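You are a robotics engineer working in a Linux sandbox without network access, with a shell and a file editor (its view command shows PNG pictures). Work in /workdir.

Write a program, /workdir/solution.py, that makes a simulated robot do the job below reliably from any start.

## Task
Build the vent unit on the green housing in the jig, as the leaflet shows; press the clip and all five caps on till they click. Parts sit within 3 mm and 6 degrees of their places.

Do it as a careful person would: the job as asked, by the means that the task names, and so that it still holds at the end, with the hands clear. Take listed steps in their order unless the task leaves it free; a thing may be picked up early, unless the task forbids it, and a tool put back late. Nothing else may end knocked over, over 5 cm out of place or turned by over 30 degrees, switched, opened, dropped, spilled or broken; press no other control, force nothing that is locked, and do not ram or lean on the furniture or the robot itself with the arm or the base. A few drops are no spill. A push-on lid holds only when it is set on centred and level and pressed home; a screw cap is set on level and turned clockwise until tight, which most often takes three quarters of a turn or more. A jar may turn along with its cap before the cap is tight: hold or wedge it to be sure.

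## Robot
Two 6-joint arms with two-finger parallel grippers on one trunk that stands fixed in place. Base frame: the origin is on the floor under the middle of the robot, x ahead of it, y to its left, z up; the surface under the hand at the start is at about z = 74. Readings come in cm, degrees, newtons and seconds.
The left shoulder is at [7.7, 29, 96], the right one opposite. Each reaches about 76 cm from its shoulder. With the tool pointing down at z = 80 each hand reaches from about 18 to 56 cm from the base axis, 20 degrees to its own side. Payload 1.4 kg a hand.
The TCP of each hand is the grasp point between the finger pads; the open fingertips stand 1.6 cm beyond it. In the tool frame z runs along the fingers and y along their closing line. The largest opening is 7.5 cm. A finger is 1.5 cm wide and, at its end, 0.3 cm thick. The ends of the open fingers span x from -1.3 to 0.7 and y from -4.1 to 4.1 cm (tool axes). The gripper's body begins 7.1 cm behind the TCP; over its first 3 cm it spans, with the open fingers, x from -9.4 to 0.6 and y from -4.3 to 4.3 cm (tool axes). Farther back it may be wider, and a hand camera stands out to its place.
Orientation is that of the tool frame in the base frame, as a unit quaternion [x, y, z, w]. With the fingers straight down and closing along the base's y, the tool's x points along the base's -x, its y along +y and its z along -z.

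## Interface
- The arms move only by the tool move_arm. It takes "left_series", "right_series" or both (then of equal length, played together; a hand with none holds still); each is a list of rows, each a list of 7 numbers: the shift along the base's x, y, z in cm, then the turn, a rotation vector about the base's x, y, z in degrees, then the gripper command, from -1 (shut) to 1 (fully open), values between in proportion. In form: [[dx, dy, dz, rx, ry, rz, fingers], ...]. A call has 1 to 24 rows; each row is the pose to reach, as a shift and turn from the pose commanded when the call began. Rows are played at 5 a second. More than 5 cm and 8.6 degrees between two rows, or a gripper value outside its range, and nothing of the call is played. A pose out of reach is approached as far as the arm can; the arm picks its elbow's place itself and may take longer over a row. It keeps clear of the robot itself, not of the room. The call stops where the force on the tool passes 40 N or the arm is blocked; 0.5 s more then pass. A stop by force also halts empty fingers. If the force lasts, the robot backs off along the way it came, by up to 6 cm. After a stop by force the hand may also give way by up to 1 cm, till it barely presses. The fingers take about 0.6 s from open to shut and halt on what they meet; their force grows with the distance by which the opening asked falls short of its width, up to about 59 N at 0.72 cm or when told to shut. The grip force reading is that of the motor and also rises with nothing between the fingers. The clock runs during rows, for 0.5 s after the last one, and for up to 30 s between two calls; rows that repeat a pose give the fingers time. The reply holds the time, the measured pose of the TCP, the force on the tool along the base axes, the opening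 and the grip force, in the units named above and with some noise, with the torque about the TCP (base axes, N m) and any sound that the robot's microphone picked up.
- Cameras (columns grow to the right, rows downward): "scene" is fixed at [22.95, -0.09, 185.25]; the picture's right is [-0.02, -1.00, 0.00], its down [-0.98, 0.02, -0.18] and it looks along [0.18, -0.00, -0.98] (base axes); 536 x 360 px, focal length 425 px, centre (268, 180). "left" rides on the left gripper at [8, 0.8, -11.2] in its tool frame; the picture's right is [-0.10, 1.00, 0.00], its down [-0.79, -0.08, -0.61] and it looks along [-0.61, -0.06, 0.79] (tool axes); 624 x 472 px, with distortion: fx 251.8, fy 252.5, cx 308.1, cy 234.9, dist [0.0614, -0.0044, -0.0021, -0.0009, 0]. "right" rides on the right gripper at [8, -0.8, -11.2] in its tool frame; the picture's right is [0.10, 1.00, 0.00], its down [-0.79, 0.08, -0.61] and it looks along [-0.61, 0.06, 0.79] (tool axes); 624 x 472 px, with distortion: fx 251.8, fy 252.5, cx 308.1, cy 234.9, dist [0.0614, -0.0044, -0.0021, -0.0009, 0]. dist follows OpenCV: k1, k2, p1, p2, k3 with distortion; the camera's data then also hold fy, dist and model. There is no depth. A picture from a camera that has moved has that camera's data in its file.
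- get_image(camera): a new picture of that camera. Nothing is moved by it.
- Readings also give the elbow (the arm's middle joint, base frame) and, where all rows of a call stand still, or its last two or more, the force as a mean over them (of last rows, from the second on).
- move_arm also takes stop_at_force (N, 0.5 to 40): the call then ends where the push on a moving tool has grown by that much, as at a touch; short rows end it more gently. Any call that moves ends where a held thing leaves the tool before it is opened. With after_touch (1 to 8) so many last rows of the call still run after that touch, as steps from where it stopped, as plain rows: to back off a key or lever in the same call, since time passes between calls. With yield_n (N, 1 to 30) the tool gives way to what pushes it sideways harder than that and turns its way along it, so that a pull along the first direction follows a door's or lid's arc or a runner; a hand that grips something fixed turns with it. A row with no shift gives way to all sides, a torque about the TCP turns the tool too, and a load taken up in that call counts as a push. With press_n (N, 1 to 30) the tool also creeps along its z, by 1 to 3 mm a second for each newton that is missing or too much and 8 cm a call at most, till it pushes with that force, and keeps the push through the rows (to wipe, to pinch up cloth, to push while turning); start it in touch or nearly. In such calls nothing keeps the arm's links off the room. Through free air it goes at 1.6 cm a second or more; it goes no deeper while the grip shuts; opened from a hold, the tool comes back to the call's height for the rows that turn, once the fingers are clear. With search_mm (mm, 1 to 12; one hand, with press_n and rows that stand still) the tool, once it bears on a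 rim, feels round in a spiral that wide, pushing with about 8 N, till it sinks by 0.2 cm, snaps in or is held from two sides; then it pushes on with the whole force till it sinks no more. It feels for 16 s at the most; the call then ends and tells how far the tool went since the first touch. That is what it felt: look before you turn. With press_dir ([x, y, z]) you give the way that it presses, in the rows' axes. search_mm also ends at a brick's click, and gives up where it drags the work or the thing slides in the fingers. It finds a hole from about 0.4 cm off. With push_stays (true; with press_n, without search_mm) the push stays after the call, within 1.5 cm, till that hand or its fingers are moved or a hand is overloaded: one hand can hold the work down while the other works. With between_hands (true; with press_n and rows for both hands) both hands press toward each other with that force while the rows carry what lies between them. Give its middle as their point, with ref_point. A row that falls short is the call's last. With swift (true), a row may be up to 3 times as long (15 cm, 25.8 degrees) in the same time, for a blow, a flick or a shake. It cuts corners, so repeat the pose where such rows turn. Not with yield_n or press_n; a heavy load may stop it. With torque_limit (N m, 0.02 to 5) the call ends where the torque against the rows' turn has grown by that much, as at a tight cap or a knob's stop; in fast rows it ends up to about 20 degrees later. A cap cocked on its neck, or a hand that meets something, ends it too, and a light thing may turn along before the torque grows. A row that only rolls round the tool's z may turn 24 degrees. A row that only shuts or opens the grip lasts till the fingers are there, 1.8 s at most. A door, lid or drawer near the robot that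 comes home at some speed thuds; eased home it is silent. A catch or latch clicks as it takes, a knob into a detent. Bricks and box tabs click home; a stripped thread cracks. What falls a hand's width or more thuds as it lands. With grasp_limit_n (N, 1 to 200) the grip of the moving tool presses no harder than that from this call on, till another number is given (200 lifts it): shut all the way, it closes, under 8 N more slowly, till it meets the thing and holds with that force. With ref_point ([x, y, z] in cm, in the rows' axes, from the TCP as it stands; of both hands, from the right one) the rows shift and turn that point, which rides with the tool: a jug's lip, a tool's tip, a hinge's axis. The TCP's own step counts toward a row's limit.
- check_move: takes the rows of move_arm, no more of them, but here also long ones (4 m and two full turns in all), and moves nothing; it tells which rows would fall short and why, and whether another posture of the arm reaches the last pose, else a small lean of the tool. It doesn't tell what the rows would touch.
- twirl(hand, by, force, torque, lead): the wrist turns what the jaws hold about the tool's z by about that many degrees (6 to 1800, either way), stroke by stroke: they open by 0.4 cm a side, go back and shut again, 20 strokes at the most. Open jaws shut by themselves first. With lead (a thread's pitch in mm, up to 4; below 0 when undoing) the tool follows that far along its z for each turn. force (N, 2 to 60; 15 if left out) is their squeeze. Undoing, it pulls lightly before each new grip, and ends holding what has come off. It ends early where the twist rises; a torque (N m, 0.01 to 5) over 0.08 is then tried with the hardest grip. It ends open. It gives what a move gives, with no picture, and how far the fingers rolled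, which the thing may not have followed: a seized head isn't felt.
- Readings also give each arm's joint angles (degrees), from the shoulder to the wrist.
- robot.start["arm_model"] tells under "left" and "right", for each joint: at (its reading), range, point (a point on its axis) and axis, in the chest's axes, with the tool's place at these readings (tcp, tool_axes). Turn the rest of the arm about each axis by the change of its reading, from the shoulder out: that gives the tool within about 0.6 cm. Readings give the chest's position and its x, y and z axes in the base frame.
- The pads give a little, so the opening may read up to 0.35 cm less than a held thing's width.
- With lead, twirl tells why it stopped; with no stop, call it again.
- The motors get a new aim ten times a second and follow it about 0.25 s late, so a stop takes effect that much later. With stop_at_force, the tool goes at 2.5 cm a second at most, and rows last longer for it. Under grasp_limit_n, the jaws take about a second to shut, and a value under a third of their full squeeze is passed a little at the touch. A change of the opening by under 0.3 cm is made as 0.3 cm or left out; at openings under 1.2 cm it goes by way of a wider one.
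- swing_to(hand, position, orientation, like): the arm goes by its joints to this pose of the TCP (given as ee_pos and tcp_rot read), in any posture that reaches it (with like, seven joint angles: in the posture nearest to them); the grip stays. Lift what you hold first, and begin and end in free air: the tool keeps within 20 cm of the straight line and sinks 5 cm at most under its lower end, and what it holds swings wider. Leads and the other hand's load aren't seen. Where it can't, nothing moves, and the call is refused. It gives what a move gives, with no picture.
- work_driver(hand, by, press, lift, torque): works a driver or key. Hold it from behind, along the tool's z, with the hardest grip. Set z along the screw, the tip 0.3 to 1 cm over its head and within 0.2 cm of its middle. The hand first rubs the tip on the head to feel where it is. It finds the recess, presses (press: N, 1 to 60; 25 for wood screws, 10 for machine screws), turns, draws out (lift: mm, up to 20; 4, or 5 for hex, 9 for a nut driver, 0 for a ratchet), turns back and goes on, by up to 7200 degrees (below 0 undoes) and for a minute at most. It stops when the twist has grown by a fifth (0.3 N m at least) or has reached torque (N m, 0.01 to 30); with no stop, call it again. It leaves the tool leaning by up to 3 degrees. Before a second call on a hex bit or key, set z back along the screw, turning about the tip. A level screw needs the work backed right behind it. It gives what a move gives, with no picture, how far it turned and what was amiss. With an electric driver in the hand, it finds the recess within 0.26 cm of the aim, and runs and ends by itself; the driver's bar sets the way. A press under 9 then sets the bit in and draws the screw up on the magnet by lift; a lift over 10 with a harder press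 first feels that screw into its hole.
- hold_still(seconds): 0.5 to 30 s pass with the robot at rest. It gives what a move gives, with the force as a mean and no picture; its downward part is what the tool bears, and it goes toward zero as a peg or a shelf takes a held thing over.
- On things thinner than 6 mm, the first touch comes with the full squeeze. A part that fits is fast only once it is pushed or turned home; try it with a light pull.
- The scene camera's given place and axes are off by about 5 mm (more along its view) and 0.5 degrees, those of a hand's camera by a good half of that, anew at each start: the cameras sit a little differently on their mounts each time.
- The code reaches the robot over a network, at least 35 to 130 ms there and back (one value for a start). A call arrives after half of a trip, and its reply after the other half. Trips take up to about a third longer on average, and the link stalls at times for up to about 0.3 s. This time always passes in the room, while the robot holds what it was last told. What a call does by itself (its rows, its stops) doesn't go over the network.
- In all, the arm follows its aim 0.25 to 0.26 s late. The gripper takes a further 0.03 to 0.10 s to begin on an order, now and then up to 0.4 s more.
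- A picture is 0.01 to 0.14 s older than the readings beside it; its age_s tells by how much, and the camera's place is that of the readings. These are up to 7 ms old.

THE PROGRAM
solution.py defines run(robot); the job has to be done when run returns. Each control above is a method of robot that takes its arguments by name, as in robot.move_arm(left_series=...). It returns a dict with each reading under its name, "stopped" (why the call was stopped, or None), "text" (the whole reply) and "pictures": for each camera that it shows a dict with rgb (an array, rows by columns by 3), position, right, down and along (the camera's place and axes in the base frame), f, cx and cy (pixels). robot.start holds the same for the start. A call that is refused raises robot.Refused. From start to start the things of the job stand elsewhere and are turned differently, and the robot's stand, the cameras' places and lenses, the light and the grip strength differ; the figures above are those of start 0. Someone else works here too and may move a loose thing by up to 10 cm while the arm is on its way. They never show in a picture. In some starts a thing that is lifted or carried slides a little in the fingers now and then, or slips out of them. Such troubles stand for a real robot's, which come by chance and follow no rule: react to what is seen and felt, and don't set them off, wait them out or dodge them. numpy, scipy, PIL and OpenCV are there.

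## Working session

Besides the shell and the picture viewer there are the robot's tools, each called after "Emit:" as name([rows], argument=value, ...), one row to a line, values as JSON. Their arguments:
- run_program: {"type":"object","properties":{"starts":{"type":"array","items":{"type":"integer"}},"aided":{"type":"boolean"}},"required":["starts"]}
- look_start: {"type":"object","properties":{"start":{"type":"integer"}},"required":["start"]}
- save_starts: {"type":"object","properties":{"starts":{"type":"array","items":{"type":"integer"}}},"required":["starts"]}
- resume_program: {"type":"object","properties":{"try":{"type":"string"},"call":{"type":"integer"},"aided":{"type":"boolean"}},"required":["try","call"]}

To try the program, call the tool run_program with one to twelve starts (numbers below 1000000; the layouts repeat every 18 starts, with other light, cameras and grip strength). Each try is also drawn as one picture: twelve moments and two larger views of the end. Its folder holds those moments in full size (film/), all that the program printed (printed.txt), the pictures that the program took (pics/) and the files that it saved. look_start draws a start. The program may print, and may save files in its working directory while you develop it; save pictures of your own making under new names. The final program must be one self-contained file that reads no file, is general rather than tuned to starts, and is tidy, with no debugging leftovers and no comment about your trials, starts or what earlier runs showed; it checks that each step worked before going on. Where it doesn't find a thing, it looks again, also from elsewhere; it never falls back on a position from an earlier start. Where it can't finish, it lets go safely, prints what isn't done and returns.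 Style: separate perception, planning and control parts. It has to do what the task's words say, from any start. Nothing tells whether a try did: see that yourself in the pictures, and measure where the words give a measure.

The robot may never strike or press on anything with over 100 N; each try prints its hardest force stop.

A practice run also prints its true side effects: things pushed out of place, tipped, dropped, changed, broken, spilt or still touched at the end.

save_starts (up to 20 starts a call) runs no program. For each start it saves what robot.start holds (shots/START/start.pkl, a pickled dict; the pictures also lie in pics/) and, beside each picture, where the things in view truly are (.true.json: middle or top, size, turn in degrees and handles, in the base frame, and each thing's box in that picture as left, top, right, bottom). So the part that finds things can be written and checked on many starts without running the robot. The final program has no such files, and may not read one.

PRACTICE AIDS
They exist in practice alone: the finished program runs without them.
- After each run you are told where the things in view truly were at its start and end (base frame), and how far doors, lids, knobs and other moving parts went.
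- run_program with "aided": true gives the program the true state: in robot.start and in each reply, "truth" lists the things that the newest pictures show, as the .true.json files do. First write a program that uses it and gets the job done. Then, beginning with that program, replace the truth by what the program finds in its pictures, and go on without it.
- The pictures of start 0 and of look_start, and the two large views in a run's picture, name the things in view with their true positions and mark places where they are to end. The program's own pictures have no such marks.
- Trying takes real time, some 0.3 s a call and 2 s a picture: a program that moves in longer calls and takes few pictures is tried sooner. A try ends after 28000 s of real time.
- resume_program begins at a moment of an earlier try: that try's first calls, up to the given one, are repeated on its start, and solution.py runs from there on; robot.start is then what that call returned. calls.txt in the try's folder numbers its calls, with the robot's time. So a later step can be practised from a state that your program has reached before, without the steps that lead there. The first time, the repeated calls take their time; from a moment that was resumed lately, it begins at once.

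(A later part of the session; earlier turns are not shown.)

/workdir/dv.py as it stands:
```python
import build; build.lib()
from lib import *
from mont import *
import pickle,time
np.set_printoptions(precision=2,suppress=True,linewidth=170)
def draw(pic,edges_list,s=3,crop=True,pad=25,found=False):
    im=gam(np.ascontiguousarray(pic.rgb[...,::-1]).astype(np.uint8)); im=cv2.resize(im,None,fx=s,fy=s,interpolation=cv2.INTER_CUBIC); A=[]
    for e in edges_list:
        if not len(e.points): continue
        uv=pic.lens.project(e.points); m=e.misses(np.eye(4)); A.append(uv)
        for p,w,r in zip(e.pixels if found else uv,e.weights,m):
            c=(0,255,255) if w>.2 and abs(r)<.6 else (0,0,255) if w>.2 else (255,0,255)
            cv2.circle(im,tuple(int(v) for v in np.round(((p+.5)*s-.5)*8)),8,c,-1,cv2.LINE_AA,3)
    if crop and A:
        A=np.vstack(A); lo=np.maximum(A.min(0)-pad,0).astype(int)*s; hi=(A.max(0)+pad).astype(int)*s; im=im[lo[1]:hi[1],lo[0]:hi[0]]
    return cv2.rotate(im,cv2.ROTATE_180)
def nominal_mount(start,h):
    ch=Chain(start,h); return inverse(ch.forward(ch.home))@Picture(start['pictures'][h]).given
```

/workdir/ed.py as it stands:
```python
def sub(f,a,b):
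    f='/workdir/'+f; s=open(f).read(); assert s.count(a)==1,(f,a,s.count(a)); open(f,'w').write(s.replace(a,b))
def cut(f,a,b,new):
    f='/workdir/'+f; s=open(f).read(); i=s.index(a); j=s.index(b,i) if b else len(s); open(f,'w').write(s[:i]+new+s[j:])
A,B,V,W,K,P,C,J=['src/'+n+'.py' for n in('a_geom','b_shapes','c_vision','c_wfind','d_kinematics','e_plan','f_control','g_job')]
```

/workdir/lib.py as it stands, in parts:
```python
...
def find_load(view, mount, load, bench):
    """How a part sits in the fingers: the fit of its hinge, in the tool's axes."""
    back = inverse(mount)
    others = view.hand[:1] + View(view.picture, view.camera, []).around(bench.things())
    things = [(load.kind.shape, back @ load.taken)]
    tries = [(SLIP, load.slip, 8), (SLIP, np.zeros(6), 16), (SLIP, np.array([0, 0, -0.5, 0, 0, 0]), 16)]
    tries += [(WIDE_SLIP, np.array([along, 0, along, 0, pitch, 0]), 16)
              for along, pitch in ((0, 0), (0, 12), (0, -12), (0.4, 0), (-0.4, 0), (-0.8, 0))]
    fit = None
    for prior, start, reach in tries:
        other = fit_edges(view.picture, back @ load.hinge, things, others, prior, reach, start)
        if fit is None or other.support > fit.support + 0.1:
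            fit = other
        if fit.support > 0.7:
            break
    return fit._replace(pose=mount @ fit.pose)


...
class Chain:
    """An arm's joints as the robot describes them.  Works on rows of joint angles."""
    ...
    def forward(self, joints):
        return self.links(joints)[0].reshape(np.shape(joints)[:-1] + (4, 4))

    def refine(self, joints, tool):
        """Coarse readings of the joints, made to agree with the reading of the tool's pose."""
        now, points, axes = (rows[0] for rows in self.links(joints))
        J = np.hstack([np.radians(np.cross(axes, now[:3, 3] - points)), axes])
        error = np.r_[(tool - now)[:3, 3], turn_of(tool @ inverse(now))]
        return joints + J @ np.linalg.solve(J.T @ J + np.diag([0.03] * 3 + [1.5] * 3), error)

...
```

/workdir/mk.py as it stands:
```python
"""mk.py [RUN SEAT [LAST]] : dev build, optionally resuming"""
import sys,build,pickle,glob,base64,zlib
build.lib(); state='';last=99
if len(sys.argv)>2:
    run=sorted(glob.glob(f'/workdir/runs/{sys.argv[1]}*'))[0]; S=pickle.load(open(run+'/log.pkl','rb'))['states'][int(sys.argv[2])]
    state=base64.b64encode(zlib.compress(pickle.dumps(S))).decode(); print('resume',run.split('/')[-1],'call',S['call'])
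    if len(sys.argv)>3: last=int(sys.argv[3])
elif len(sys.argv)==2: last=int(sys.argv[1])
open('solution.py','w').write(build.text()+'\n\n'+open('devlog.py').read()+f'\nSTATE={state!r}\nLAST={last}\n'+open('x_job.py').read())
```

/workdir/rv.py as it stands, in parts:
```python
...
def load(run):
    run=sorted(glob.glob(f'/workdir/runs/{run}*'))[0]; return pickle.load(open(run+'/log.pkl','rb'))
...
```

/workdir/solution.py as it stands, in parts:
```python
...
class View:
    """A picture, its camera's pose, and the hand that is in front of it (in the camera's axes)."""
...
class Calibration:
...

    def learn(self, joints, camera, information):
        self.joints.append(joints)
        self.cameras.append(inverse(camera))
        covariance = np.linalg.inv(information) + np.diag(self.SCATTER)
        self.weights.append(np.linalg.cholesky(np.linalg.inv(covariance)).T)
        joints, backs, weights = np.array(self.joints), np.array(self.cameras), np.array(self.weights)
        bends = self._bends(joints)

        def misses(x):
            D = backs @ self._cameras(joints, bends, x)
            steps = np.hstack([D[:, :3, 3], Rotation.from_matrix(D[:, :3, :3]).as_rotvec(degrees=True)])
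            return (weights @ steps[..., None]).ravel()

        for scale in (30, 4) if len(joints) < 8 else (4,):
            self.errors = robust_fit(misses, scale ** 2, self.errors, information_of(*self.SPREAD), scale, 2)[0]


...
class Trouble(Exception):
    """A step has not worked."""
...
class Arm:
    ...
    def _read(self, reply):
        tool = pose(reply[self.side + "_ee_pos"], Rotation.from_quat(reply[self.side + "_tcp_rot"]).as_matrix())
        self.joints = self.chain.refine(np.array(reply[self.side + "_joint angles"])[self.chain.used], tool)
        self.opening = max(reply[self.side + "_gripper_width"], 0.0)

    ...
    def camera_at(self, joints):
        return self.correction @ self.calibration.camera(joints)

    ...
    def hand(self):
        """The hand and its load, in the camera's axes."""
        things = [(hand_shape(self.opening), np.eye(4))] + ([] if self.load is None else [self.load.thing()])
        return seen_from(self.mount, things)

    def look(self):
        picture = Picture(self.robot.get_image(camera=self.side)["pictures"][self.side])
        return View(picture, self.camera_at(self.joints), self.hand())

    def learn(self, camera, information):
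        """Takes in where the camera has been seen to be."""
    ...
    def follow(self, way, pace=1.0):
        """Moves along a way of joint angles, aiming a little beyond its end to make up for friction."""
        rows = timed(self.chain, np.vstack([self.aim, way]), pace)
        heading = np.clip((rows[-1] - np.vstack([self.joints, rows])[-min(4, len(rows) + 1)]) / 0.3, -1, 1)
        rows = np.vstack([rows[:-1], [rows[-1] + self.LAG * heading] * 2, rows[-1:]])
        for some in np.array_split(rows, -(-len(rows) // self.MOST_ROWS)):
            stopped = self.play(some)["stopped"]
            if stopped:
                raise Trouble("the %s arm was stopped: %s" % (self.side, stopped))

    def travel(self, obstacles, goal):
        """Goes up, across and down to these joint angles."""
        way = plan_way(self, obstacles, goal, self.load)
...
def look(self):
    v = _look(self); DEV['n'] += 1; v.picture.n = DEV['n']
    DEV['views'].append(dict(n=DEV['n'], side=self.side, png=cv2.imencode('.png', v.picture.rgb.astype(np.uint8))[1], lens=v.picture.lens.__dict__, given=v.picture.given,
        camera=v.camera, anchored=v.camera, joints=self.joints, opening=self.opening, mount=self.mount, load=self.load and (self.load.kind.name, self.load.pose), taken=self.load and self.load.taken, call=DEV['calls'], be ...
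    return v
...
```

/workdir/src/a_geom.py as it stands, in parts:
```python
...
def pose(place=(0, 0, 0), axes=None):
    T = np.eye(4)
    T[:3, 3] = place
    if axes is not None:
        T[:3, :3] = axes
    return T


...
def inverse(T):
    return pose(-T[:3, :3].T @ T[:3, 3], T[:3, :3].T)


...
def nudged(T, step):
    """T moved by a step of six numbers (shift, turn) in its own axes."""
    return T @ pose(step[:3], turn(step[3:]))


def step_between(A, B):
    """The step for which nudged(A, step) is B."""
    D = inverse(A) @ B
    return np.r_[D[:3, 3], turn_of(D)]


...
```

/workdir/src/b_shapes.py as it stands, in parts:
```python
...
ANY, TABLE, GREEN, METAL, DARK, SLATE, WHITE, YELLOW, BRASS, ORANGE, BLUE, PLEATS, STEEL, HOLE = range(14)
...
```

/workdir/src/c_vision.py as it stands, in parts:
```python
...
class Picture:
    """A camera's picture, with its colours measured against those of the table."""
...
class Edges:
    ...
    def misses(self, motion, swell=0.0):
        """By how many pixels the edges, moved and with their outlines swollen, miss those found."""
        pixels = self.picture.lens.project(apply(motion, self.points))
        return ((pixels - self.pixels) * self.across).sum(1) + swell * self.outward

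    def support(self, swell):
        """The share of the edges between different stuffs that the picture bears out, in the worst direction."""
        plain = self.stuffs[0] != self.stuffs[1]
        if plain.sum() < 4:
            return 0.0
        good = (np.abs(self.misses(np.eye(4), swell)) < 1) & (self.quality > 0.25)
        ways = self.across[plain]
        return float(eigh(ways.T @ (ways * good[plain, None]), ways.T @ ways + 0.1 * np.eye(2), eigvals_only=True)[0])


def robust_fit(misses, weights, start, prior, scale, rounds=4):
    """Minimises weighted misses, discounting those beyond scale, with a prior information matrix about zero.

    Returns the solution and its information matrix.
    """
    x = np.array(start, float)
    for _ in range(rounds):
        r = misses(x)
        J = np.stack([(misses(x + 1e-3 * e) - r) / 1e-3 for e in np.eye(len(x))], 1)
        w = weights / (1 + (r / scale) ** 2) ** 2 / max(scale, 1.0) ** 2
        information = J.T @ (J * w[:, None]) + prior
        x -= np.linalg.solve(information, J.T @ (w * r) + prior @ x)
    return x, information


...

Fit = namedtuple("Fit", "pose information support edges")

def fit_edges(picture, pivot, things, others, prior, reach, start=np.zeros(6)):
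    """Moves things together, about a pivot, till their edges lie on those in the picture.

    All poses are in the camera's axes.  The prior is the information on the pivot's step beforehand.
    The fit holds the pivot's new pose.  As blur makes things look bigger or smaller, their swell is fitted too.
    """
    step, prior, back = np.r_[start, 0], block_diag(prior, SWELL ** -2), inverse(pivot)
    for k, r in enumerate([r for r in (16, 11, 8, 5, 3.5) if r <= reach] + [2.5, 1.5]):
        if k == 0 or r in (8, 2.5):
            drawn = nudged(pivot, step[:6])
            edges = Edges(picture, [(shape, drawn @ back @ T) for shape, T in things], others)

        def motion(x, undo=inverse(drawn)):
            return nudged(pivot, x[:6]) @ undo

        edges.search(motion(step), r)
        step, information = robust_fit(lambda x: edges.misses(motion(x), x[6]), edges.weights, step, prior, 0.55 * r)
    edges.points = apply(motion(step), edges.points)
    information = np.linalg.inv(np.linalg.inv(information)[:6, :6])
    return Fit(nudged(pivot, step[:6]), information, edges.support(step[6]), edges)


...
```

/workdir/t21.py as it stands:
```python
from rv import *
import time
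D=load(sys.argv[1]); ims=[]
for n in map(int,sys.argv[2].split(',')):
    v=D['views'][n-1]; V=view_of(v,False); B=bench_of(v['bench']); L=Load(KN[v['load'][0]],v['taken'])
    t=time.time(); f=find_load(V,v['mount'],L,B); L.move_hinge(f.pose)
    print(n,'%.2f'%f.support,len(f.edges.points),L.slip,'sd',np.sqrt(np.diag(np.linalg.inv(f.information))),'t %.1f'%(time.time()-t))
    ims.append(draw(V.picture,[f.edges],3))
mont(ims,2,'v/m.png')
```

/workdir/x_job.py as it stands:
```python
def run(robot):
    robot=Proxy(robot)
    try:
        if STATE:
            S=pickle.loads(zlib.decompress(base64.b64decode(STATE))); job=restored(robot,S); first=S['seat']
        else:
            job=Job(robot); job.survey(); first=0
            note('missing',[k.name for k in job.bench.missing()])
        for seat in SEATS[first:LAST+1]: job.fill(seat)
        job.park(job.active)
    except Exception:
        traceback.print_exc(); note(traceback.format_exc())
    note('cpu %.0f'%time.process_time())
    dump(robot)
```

```bash
cd /workdir && sed -i 's/ims.append(draw(V.picture,\[f.edges\],3))/ims.append(draw(V.picture,[f.edges],5,pad=12))/; s/mont(ims,2,/mont(ims,4,/' t21.py && python3 t21.py 017 25,26,27,24,37,38,45,57
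```

```text
25 0.75 56 [ 0.   -0.07 -0.12  0.32  4.28  0.08] sd [0.07 0.03 0.12 0.8  1.29 0.59] t 0.0
26 0.81 67 [ 0.03 -0.06 -0.12  0.18  4.8   0.43] sd [0.03 0.03 0.12 0.59 1.62 0.56] t 0.0
27 0.63 52 [-0.   -0.07  0.15  0.95 15.43 -0.27] sd [0.2  0.05 0.29 1.42 1.89 0.71] t 0.4
24 0.87 69 [-0.02 -0.01  0.3   0.09 -0.48  0.29] sd [0.04 0.03 0.08 0.49 0.55 0.43] t 0.0
37 0.48 55 [ 0.04  0.01 -0.01  0.06 -0.91  0.02] sd [0.07 0.03 0.11 0.97 2.55 2.  ] t 0.4
38 0.51 56 [ 0.04  0.   -0.02  0.03 -1.72  0.  ] sd [0.07 0.02 0.11 0.97 1.86 2.  ] t 0.3
45 0.52 51 [ 0.62 -0.01  0.16 -0.36 -2.1  -0.12] sd [0.15 0.03 0.21 2.22 2.47 3.97] t 0.3
57 0.57 60 [ 0.03 -0.03 -0.24 -0.21  0.7   0.02] sd [0.07 0.02 0.05 0.92 1.87 2.  ] t 0.3
```

View /workdir/v/m.png

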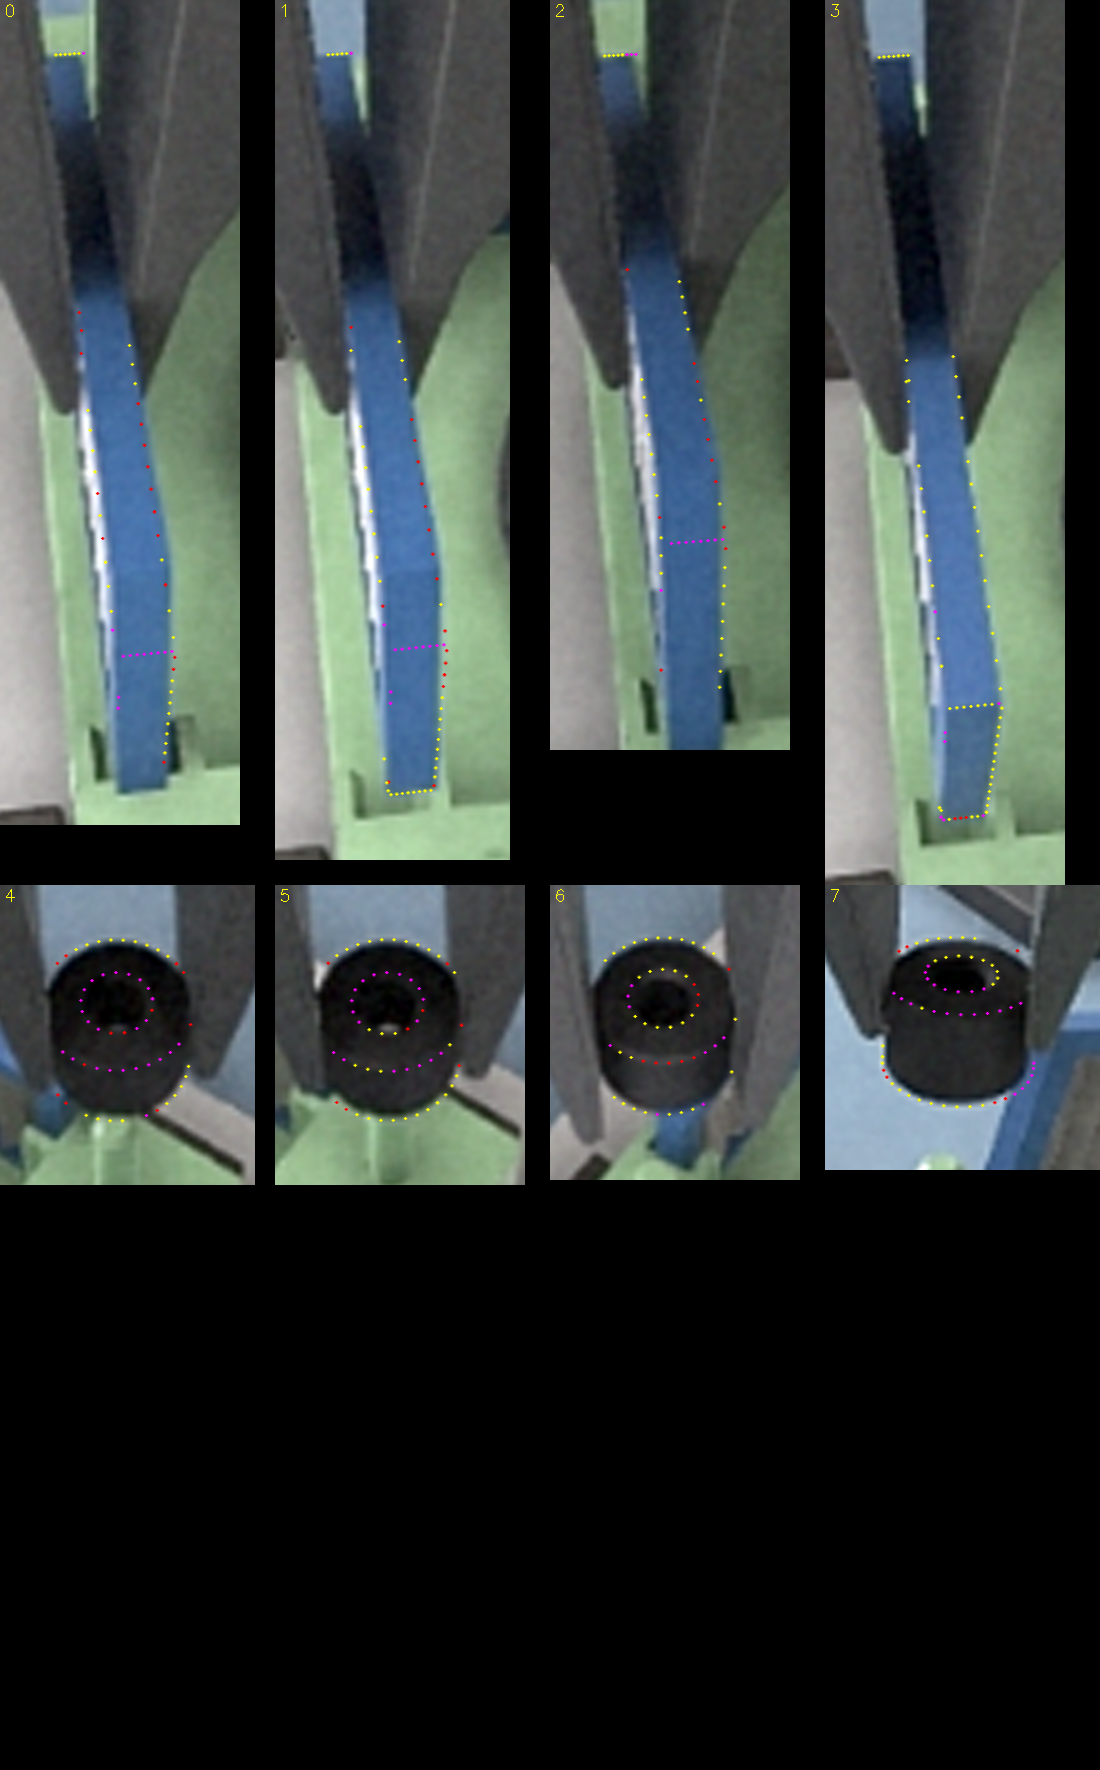

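```bash
cd /workdir && python3 - <<'EOF'
from ed import *
cut(V,'    def support(self','\n\ndef robust_fit','''    def borne_out(self, swell):
        return (np.abs(self.misses(np.eye(4), swell)) < 1) & (self.quality > 0.25)

    def support(self, swell):
        """The share of the edges between different stuffs that the picture bears out, in the worst direction."""
        plain = (self.stuffs[0] != self.stuffs[1]) & (self.stuffs != HOLE).all(0)
        ways, good = self.across[plain], self.borne_out(swell)[plain]
        return float(eigh(ways.T @ (ways * good[:, None]), ways.T @ ways + 0.2 * np.eye(2), eigvals_only=True)[0])
''')
sub(V,'''Fit = namedtuple("Fit", "pose information support edges")''','''# The score is the share of all edges, faint ones too, that are borne out.
Fit = namedtuple("Fit", "pose information support score edges")''')
sub(V,'''    return Fit(nudged(pivot, step[:6]), information, edges.support(step[6]), edges)''','''    score = edges.borne_out(step[6]).sum() / max(len(edges.points), 12)
    return Fit(nudged(pivot, step[:6]), information, edges.support(step[6]), score, edges)''')
sub(W,'''        if fit is None or other.support > fit.support + 0.1:
            fit = other
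        if fit.support > 0.7:
''','''        if fit is None or other.score > fit.score + 0.1:
            fit = other
        if fit.score > 0.8:
''')
EOF
sed -i "s/'%.2f'%f.support,len/'%.2f %.2f'%(f.support,f.score),len/" t21.py; python3 t21.py 017 5,6,11,12,17,23,24,25,26,27,37,38,45,57,65,67,69;  python3 t21.py 017 25,26,27,24; python3 t14.py 2 0 4 9
```

```text
5 0.98 1.00 32 [ 0.08  0.    0.33  0.04 -0.07 -0.  ] sd [0.07 0.02 0.11 0.99 2.83 2.  ] t 0.0
6 0.82 0.91 32 [ 0.06  0.01  0.37  0.05 -0.19 -0.02] sd [0.07 0.02 0.11 0.99 2.85 2.  ] t 0.0
11 0.97 0.88 66 [ 0.01 -0.01  0.03  0.37 -0.41  0.19] sd [0.03 0.03 0.08 0.48 0.79 0.48] t 0.0
12 0.86 0.92 66 [ 0.01 -0.01  0.02  0.24 -0.34  0.13] sd [0.03 0.03 0.07 0.52 0.7  0.48] t 0.0
17 0.86 0.93 61 [ 0.06 -0.    0.17  0.45 -0.65  0.15] sd [0.03 0.03 0.07 0.58 0.49 0.47] t 0.0
23 0.86 0.93 67 [-0.04 -0.01  0.33  0.2  -0.23  0.23] sd [0.03 0.03 0.07 0.47 0.47 0.44] t 0.0
24 0.86 0.90 69 [-0.02 -0.01  0.3   0.09 -0.48  0.29] sd [0.04 0.03 0.08 0.49 0.55 0.43] t 0.0
25 0.97 0.82 56 [ 0.09 -0.03  0.18  0.59 10.36  0.48] sd [0.19 0.04 0.27 0.87 1.85 0.68] t 0.2
26 0.85 0.84 68 [-0.02 -0.03  0.35  0.05 11.41  0.18] sd [0.05 0.04 0.14 0.53 1.36 0.51] t 0.2
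27 0.62 0.69 52 [-0.   -0.07  0.15  0.95 15.43 -0.27] sd [0.2  0.05 0.29 1.42 1.89 0.71] t 0.4
37 0.88 0.47 55 [ 0.04  0.01 -0.01  0.06 -0.91  0.02] sd [0.07 0.03 0.11 0.97 2.55 2.  ] t 0.3
38 0.97 0.64 56 [ 0.04  0.   -0.02  0.03 -1.72  0.  ] sd [0.07 0.02 0.11 0.97 1.86 2.  ] t 0.3
45 0.87 0.65 51 [ 0.62 -0.01  0.16 -0.36 -2.1  -0.12] sd [0.15 0.03 0.21 2.22 2.47 3.97] t 0.3
57 0.58 0.67 60 [ 0.03 -0.03 -0.24 -0.21  0.7   0.02] sd [0.07 0.02 0.05 0.92 1.87 2.  ] t 0.3
65 0.98 0.96 304 [ 0.01 -0.   -0.    0.28 -0.26 -0.09] sd [0.01 0.01 0.02 0.14 0.21 0.05] t 0.1
67 0.90 0.91 228 [-0.02 -0.01 -0.01  1.    6.21 -3.66] sd [0.01 0.01 0.02 0.14 0.16 0.07] t 0.1
69 0.96 0.95 327 [-0.09 -0.01 -0.02  0.44 17.59 -6.68] sd [0.01 0.01 0.02 0.11 0.12 0.05] t 0.2
25 0.97 0.82 56 [ 0.09 -0.03  0.18  0.59 10.36  0.48] sd [0.19 0.04 0.27 0.87 1.85 0.68] t 0.2
26 0.85 0.84 68 [-0.02 -0.03  0.35  0.05 11.41  0.18] sd [0.05 0.04 0.14 0.53 1.36 0.51] t 0.2
27 0.62 0.69 52 [-0.   -0.07  0.15  0.95 15.43 -0.27] sd [0.2  0.05 0.29 1.42 1.89 0.71] t 0.4
24 0.86 0.90 69 [-0.02 -0.01  0.3   0.09 -0.48  0.29] sd [0.04 0.03 0.08 0.49 0.55 0.43] t 0.0
2 busL0/2 wheL21/3 cliL21/4 filL7/3 filL7/2 filL7/2 filL7/3 damL7/4 damL14/4 damR14/5 damR32/7+0.5 covL0/2 capL7/2 capR7/2> capL7/2 capR14/3 capR32/6 10s
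0 busL14/3 wheR32/6 cliL42/8> cliL14/4 filL27/9t10 filL21/5 filL21/4 filL21/5 damR32/7+0.5 damR7/2> damL27/5 damR14/5 damR27/6 covL21/3 capR32/6 capL21/4 capR14/3 capR27/5 11s
4 busL32/5 wheR32/6 cliR32/6 filL37/17t18 filL42/9 filL32/6 filL32/7 damR37/8+0.5 damL37/8+0.5 damR14/5 damR27/6 covL32/5 capR37/7 capL42/8 capR21/3 capR50/10> capL14/3 12s
9 busR27/5 wheR27/5 cliR27/6 filL7/3 filL7/2 filL7/2 filL7/3 damL0/4 damL21/5+0.5 damR14/5 damR42/8> damL0/3 covL0/2 capL7/3 capL14/4 capR14/3 capL27/5 9s
```

```bash
cd /workdir && python3 mk.py 017 5 16
```

```text
resume 017_start2 call 258
```

Emit:
resume_program(try="017_start2", call=258, aided=true)

```text
start 2: the program ran to its end; ended at 349 s after 2 calls; force stops 0; side effects: none; picture: runs/018_start2/film.png
truly, at the start (base frame, cm): brass bush middle [35.5, 2.5, 75.2], turned 115.0 degrees; fan wheel middle [48.2, -4.7, 75.1], turned -178.0 degrees; pleated filter middle [50.8, 48.0, 76.9], turned 0.0 degrees; rubber damper middle [40.8, -17.5, 74.6], turned 46.0 degrees; pleated filter middle [50.8, 43.5, 76.9], turned 0.0 degrees; rubber damper middle [26.3, -15.0, 74.6], turned -62.0 degrees; pleated filter middle [50.8, 39.0, 76.9], turned 0.0 degrees; rubber damper middle [39.2, -27.7, 74.6], turned -15.0 degrees; pleated filter middle [50.8, 34.5, 76.9], turned 0.0 degrees; rubber damper middle [29.3, -3.1, 74.6], turned -69.0 degrees; slotted vent cover middle [34.4, 43.1, 75.0], turned -40.0 degrees; spindle clip middle [57.5, 15.6, 74.5], turned 48.0 degrees; corner cap middle [55.6, -34.7, 74.7], turned 149.0 degrees; corner cap middle [48.4, -28.2, 74.7], turned 64.0 degrees; corner cap middle [29.2, 2.4, 74.7], turned -79.0 degrees; corner cap middle [53.5, -21.3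, 74.7], turned 142.0 degrees
truly, at the end (base frame, cm): fan wheel middle [41.9, 15.2, 76.6], turned -158.0 degrees; pleated filter middle [50.8, 48.0, 76.9], turned 0.0 degrees; rubber damper middle [40.8, -17.5, 74.6], turned 46.0 degrees; pleated filter middle [50.8, 43.5, 76.9], turned 0.0 degrees; rubber damper middle [26.3, -15.0, 74.6], turned -62.0 degrees; pleated filter middle [41.8, 8.9, 76.9], turned 0.0 degrees; rubber damper middle [39.2, -27.7, 74.6], turned -15.0 degrees; pleated filter middle [48.2, 15.2, 76.9], turned -90.0 degrees; rubber damper middle [29.3, -3.1, 74.6], turned -69.0 degrees; slotted vent cover middle [34.4, 43.1, 75.0], turned -40.0 degrees; spindle clip middle [41.8, 15.2, 78.2], turned 6.0 degrees; corner cap middle [55.6, -34.7, 74.7], turned 149.0 degrees; corner cap middle [48.4, -28.2, 74.7], turned 64.0 degrees; corner cap middle [53.5, -21.3, 74.7], turned 142.0 degrees; dust cap middle [35.2, -12.4, 74.7], turned 28.0 degrees; vent housing middle [41.8, 15.2, 77.4], turned -90.0 degrees
Traceback (most recent call last):
  File "solution.py", line 1793, in run
    for seat in SEATS[first:LAST+1]: job.fill(seat)
                                     ~~~~~~~~^^^^^^
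  File "solution.py", line 1766, in fill
    note('=== seat', k); return _fill(self, seat)
                                ~~~~~^^^^^^^^^^^^
  File "solution.py", line 1699, in fill
    self.take(transfer.arm, transfer.part, transfer.grasp)
    ~~~~~~~~~^^^^^^^^^^^^^^^^^^^^^^^^^^^^^^^^^^^^^^^^^^^^^
  File "solution.py", line 1576, in take
    self.measure(arm, part, 0.8, 0.25, 16)
    ~~~~~~~~~~~~^^^^^^^^^^^^^^^^^^^^^^^^^^
  File "solution.py", line 1556, in measure
    fit = arm.look().fit(part.kind.shape, part.pose, prior, self.bench.things(part), reach)
          ~~~~~~~~^^
  File "solution.py", line 1732, in look
    v = _look(self); DEV['n'] += 1; v.picture.n = DEV['n']
  File "solution.py", line 1328, in look
    self._read(reply)
    ~~~~~~~~~~^^^^^^^
  File "solution.py", line 1300, in _read
    tool = pose(reply[self.side + "_ee_pos"], Rotation.from_quat(reply[self.side + "_tcp_rot"]).as_matrix())
                ~~~~~^^^^^^^^^^^^^^^^^^^^^^^
KeyError: 'left_ee_pos'
```

```bash
cd /workdir && cat > t24.py <<'EOF'
from rv import *
D=load('017'); st=pickle.load(open('shots/2/start.pkl','rb'))
ch={s:Chain(D['start'],s) for s in('left','right')}
M={}
for s in ch:
    c=ch[s]; tool=pose(st[s+'_ee_pos'],Rotation.from_quat(st[s+'_tcp_rot']).as_matrix()); j=c.refine(np.array(st[s+'_joint angles'])[c.used],tool)
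    M[s]=inverse(c.forward(j))@Picture(st['pictures'][s]).given
R=[]
for v in D['views']:
    d=step_between(ch[v['side']].forward(v['joints']),v['given']@inverse(M[v['side']])); R.append(d)
    if np.linalg.norm(d[:3])>.08: print(v['n'],v['side'],d)
print(np.median(R,0),np.percentile(np.abs(R),80,0))
EOF
python3 t24.py; python3 -m pyflakes --version
```

```text
1 left [-0.07 -0.05 -0.01  0.08 -0.05  0.04]
3 left [-0.08 -0.08  0.04  0.03 -0.18  0.08]
4 left [-0.01 -0.09 -0.02  0.08 -0.05  0.09]
6 left [ 0.   -0.12  0.    0.03 -0.01  0.1 ]
14 left [-0.06 -0.06 -0.01  0.01 -0.08  0.07]
27 left [-0.   -0.09  0.02  0.05 -0.05  0.05]
34 left [-0.07 -0.05 -0.02  0.04 -0.07  0.06]
35 left [-0.02 -0.08  0.01  0.04 -0.05  0.02]
41 left [-0.17 -0.01 -0.17 -0.11 -0.5   0.02]
42 left [-0.06 -0.06 -0.05  0.05 -0.17  0.06]
43 left [ 0.14 -0.05  0.19 -0.01  0.32  0.05]
47 left [-0.01 -0.08  0.01  0.03 -0.06  0.05]
48 left [-0.08 -0.12  0.01 -0.04 -0.1   0.13]
51 right [ 0.04  0.18  0.06 -0.22  0.06  0.02]
52 right [ 0.03  0.14 -0.   -0.14 -0.03  0.01]
53 right [ 0.05  0.14 -0.04 -0.09  0.01  0.01]
54 right [ 0.04  0.13 -0.04 -0.12 -0.01  0.09]
56 right [ 0.04 -0.07 -0.03  0.03  0.06  0.12]
57 right [ 0.17 -0.12  0.12  0.03  0.2   0.13]
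58 right [ 0.05  0.08 -0.07 -0.09  0.03 -0.02]
59 right [ 0.06  0.05 -0.04 -0.04  0.02 -0.06]
60 right [-0.03  0.06 -0.09 -0.04 -0.11 -0.01]
62 right [ 0.05 -0.05 -0.04  0.04  0.09  0.02]
[ 0.   -0.03 -0.    0.02 -0.04  0.05] [0.05 0.07 0.04 0.06 0.08 0.09]
python3.13: No module named pyflakes
```

```bash
cd /workdir && python3 - <<'EOF'
from ed import *
cut(C,'    def look(self','    def learn','''    def look(self):
        picture = Picture(self.robot.get_image(camera=self.side)["pictures"][self.side])
        return View(picture, self.camera_at(self.joints), self.hand())

''')
sub(C,'''                raise Trouble("the %s arm was stopped: %s" % (self.side, stopped))
''','''                raise Trouble("the %s arm was stopped: %s" % (self.side, stopped))
        if np.abs(self.joints - self.aim).max() > 1.2:
            self._read(self.robot.hold_still(seconds=1))
''')
EOF
cat > lint.py <<'EOF'
"""poor man's pyflakes: undefined global names, unused definitions and long lines"""
import ast,sys,builtins,symtable,re
src=open(sys.argv[1] if len(sys.argv)>1 else 'solution.py').read()
top=symtable.symtable(src,'s','exec'); G={s.get_name() for s in top.get_symbols() if s.is_assigned() or s.is_imported() or s.is_namespace()}
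def walk(t):
    for s in t.get_symbols():
        if s.is_referenced() and s.is_global() and s.get_name() not in G and not hasattr(builtins,s.get_name()): print('undefined',s.get_name(),'in',t.get_name())
        if len(sys.argv)>1 and t.get_type()=='function' and s.is_local() and not s.is_referenced() and not s.is_parameter() and s.get_name()!='_' and not any(s.get_name() in [x.get_name() for x in c.get_symbols()] for c in t.get_children()): print('unused local',s.get_name(),'in',t.get_name())
    for c in t.get_children(): walk(c)
walk(top)
if len(sys.argv)>1:
    names=G|{n.name for n in ast.walk(ast.parse(src)) if isinstance(n,ast.FunctionDef)}
    print('unused',[n for n in names if len(re.findall(r'\b'+n+r'\b',src))<2])
    print('long',[k+1 for k,l in enumerate(src.split('\n')) if len(l)>120])
EOF
python3 mk.py 017 5 16; python3 lint.py
```

```text
resume 017_start2 call 258
```

Emit:
resume_program(try="017_start2", call=258, aided=true)

```text
start 2: the program ran to its end; ended at 1047 s after 553 calls; force stops 0; side effects: none; picture: runs/019_start2/film.png
truly, at the start (base frame, cm): brass bush middle [35.5, 2.5, 75.2], turned 115.0 degrees; fan wheel middle [48.2, -4.7, 75.1], turned -178.0 degrees; pleated filter middle [50.8, 48.0, 76.9], turned 0.0 degrees; rubber damper middle [40.8, -17.5, 74.6], turned 46.0 degrees; pleated filter middle [50.8, 43.5, 76.9], turned 0.0 degrees; rubber damper middle [26.3, -15.0, 74.6], turned -62.0 degrees; pleated filter middle [50.8, 39.0, 76.9], turned 0.0 degrees; rubber damper middle [39.2, -27.7, 74.6], turned -15.0 degrees; pleated filter middle [50.8, 34.5, 76.9], turned 0.0 degrees; rubber damper middle [29.3, -3.1, 74.6], turned -69.0 degrees; slotted vent cover middle [34.4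, 43.1, 75.0], turned -40.0 degrees; spindle clip middle [57.5, 15.6, 74.5], turned 48.0 degrees; corner cap middle [55.6, -34.7, 74.7], turned 149.0 degrees; corner cap middle [48.4, -28.2, 74.7], turned 64.0 degrees; corner cap middle [29.2, 2.4, 74.7], turned -79.0 degrees; corner cap middle [53.5, -21.3, 74.7], turned 142.0 degrees
truly, at the end (base frame, cm): fan wheel middle [41.9, 15.4, 76.6], turned -157.0 degrees; pleated filter middle [35.5, 15.3, 76.9], turned -90.0 degrees; pleated filter middle [41.8, 21.7, 76.9], turned 0.0 degrees; rubber damper middle [47.5, 20.9, 78.2], turned -42.0 degrees; rubber damper middle [36.3, 20.9, 78.2], turned 34.0 degrees; pleated filter middle [48.2, 15.3, 76.9], turned -90.0 degrees; slotted vent cover middle [41.9, 15.3, 79.8], turned -90.0 degrees; corner cap middle [36.3, 20.9, 79.8], turned -139.0 degrees; corner cap middle [36.2, 9.7, 79.8], turned 124.0 degrees; corner cap middle [47.4, 9.7, 79.8], turned -40.0 degrees; corner cap middle [47.5, 20.9, 79.8], turned -117.0 degrees; dust cap middle [41.9, 15.3, 80.6], turned 68.0 degrees; vent housing middle [41.9, 15.3, 77.4], turned -90.0 degrees
```

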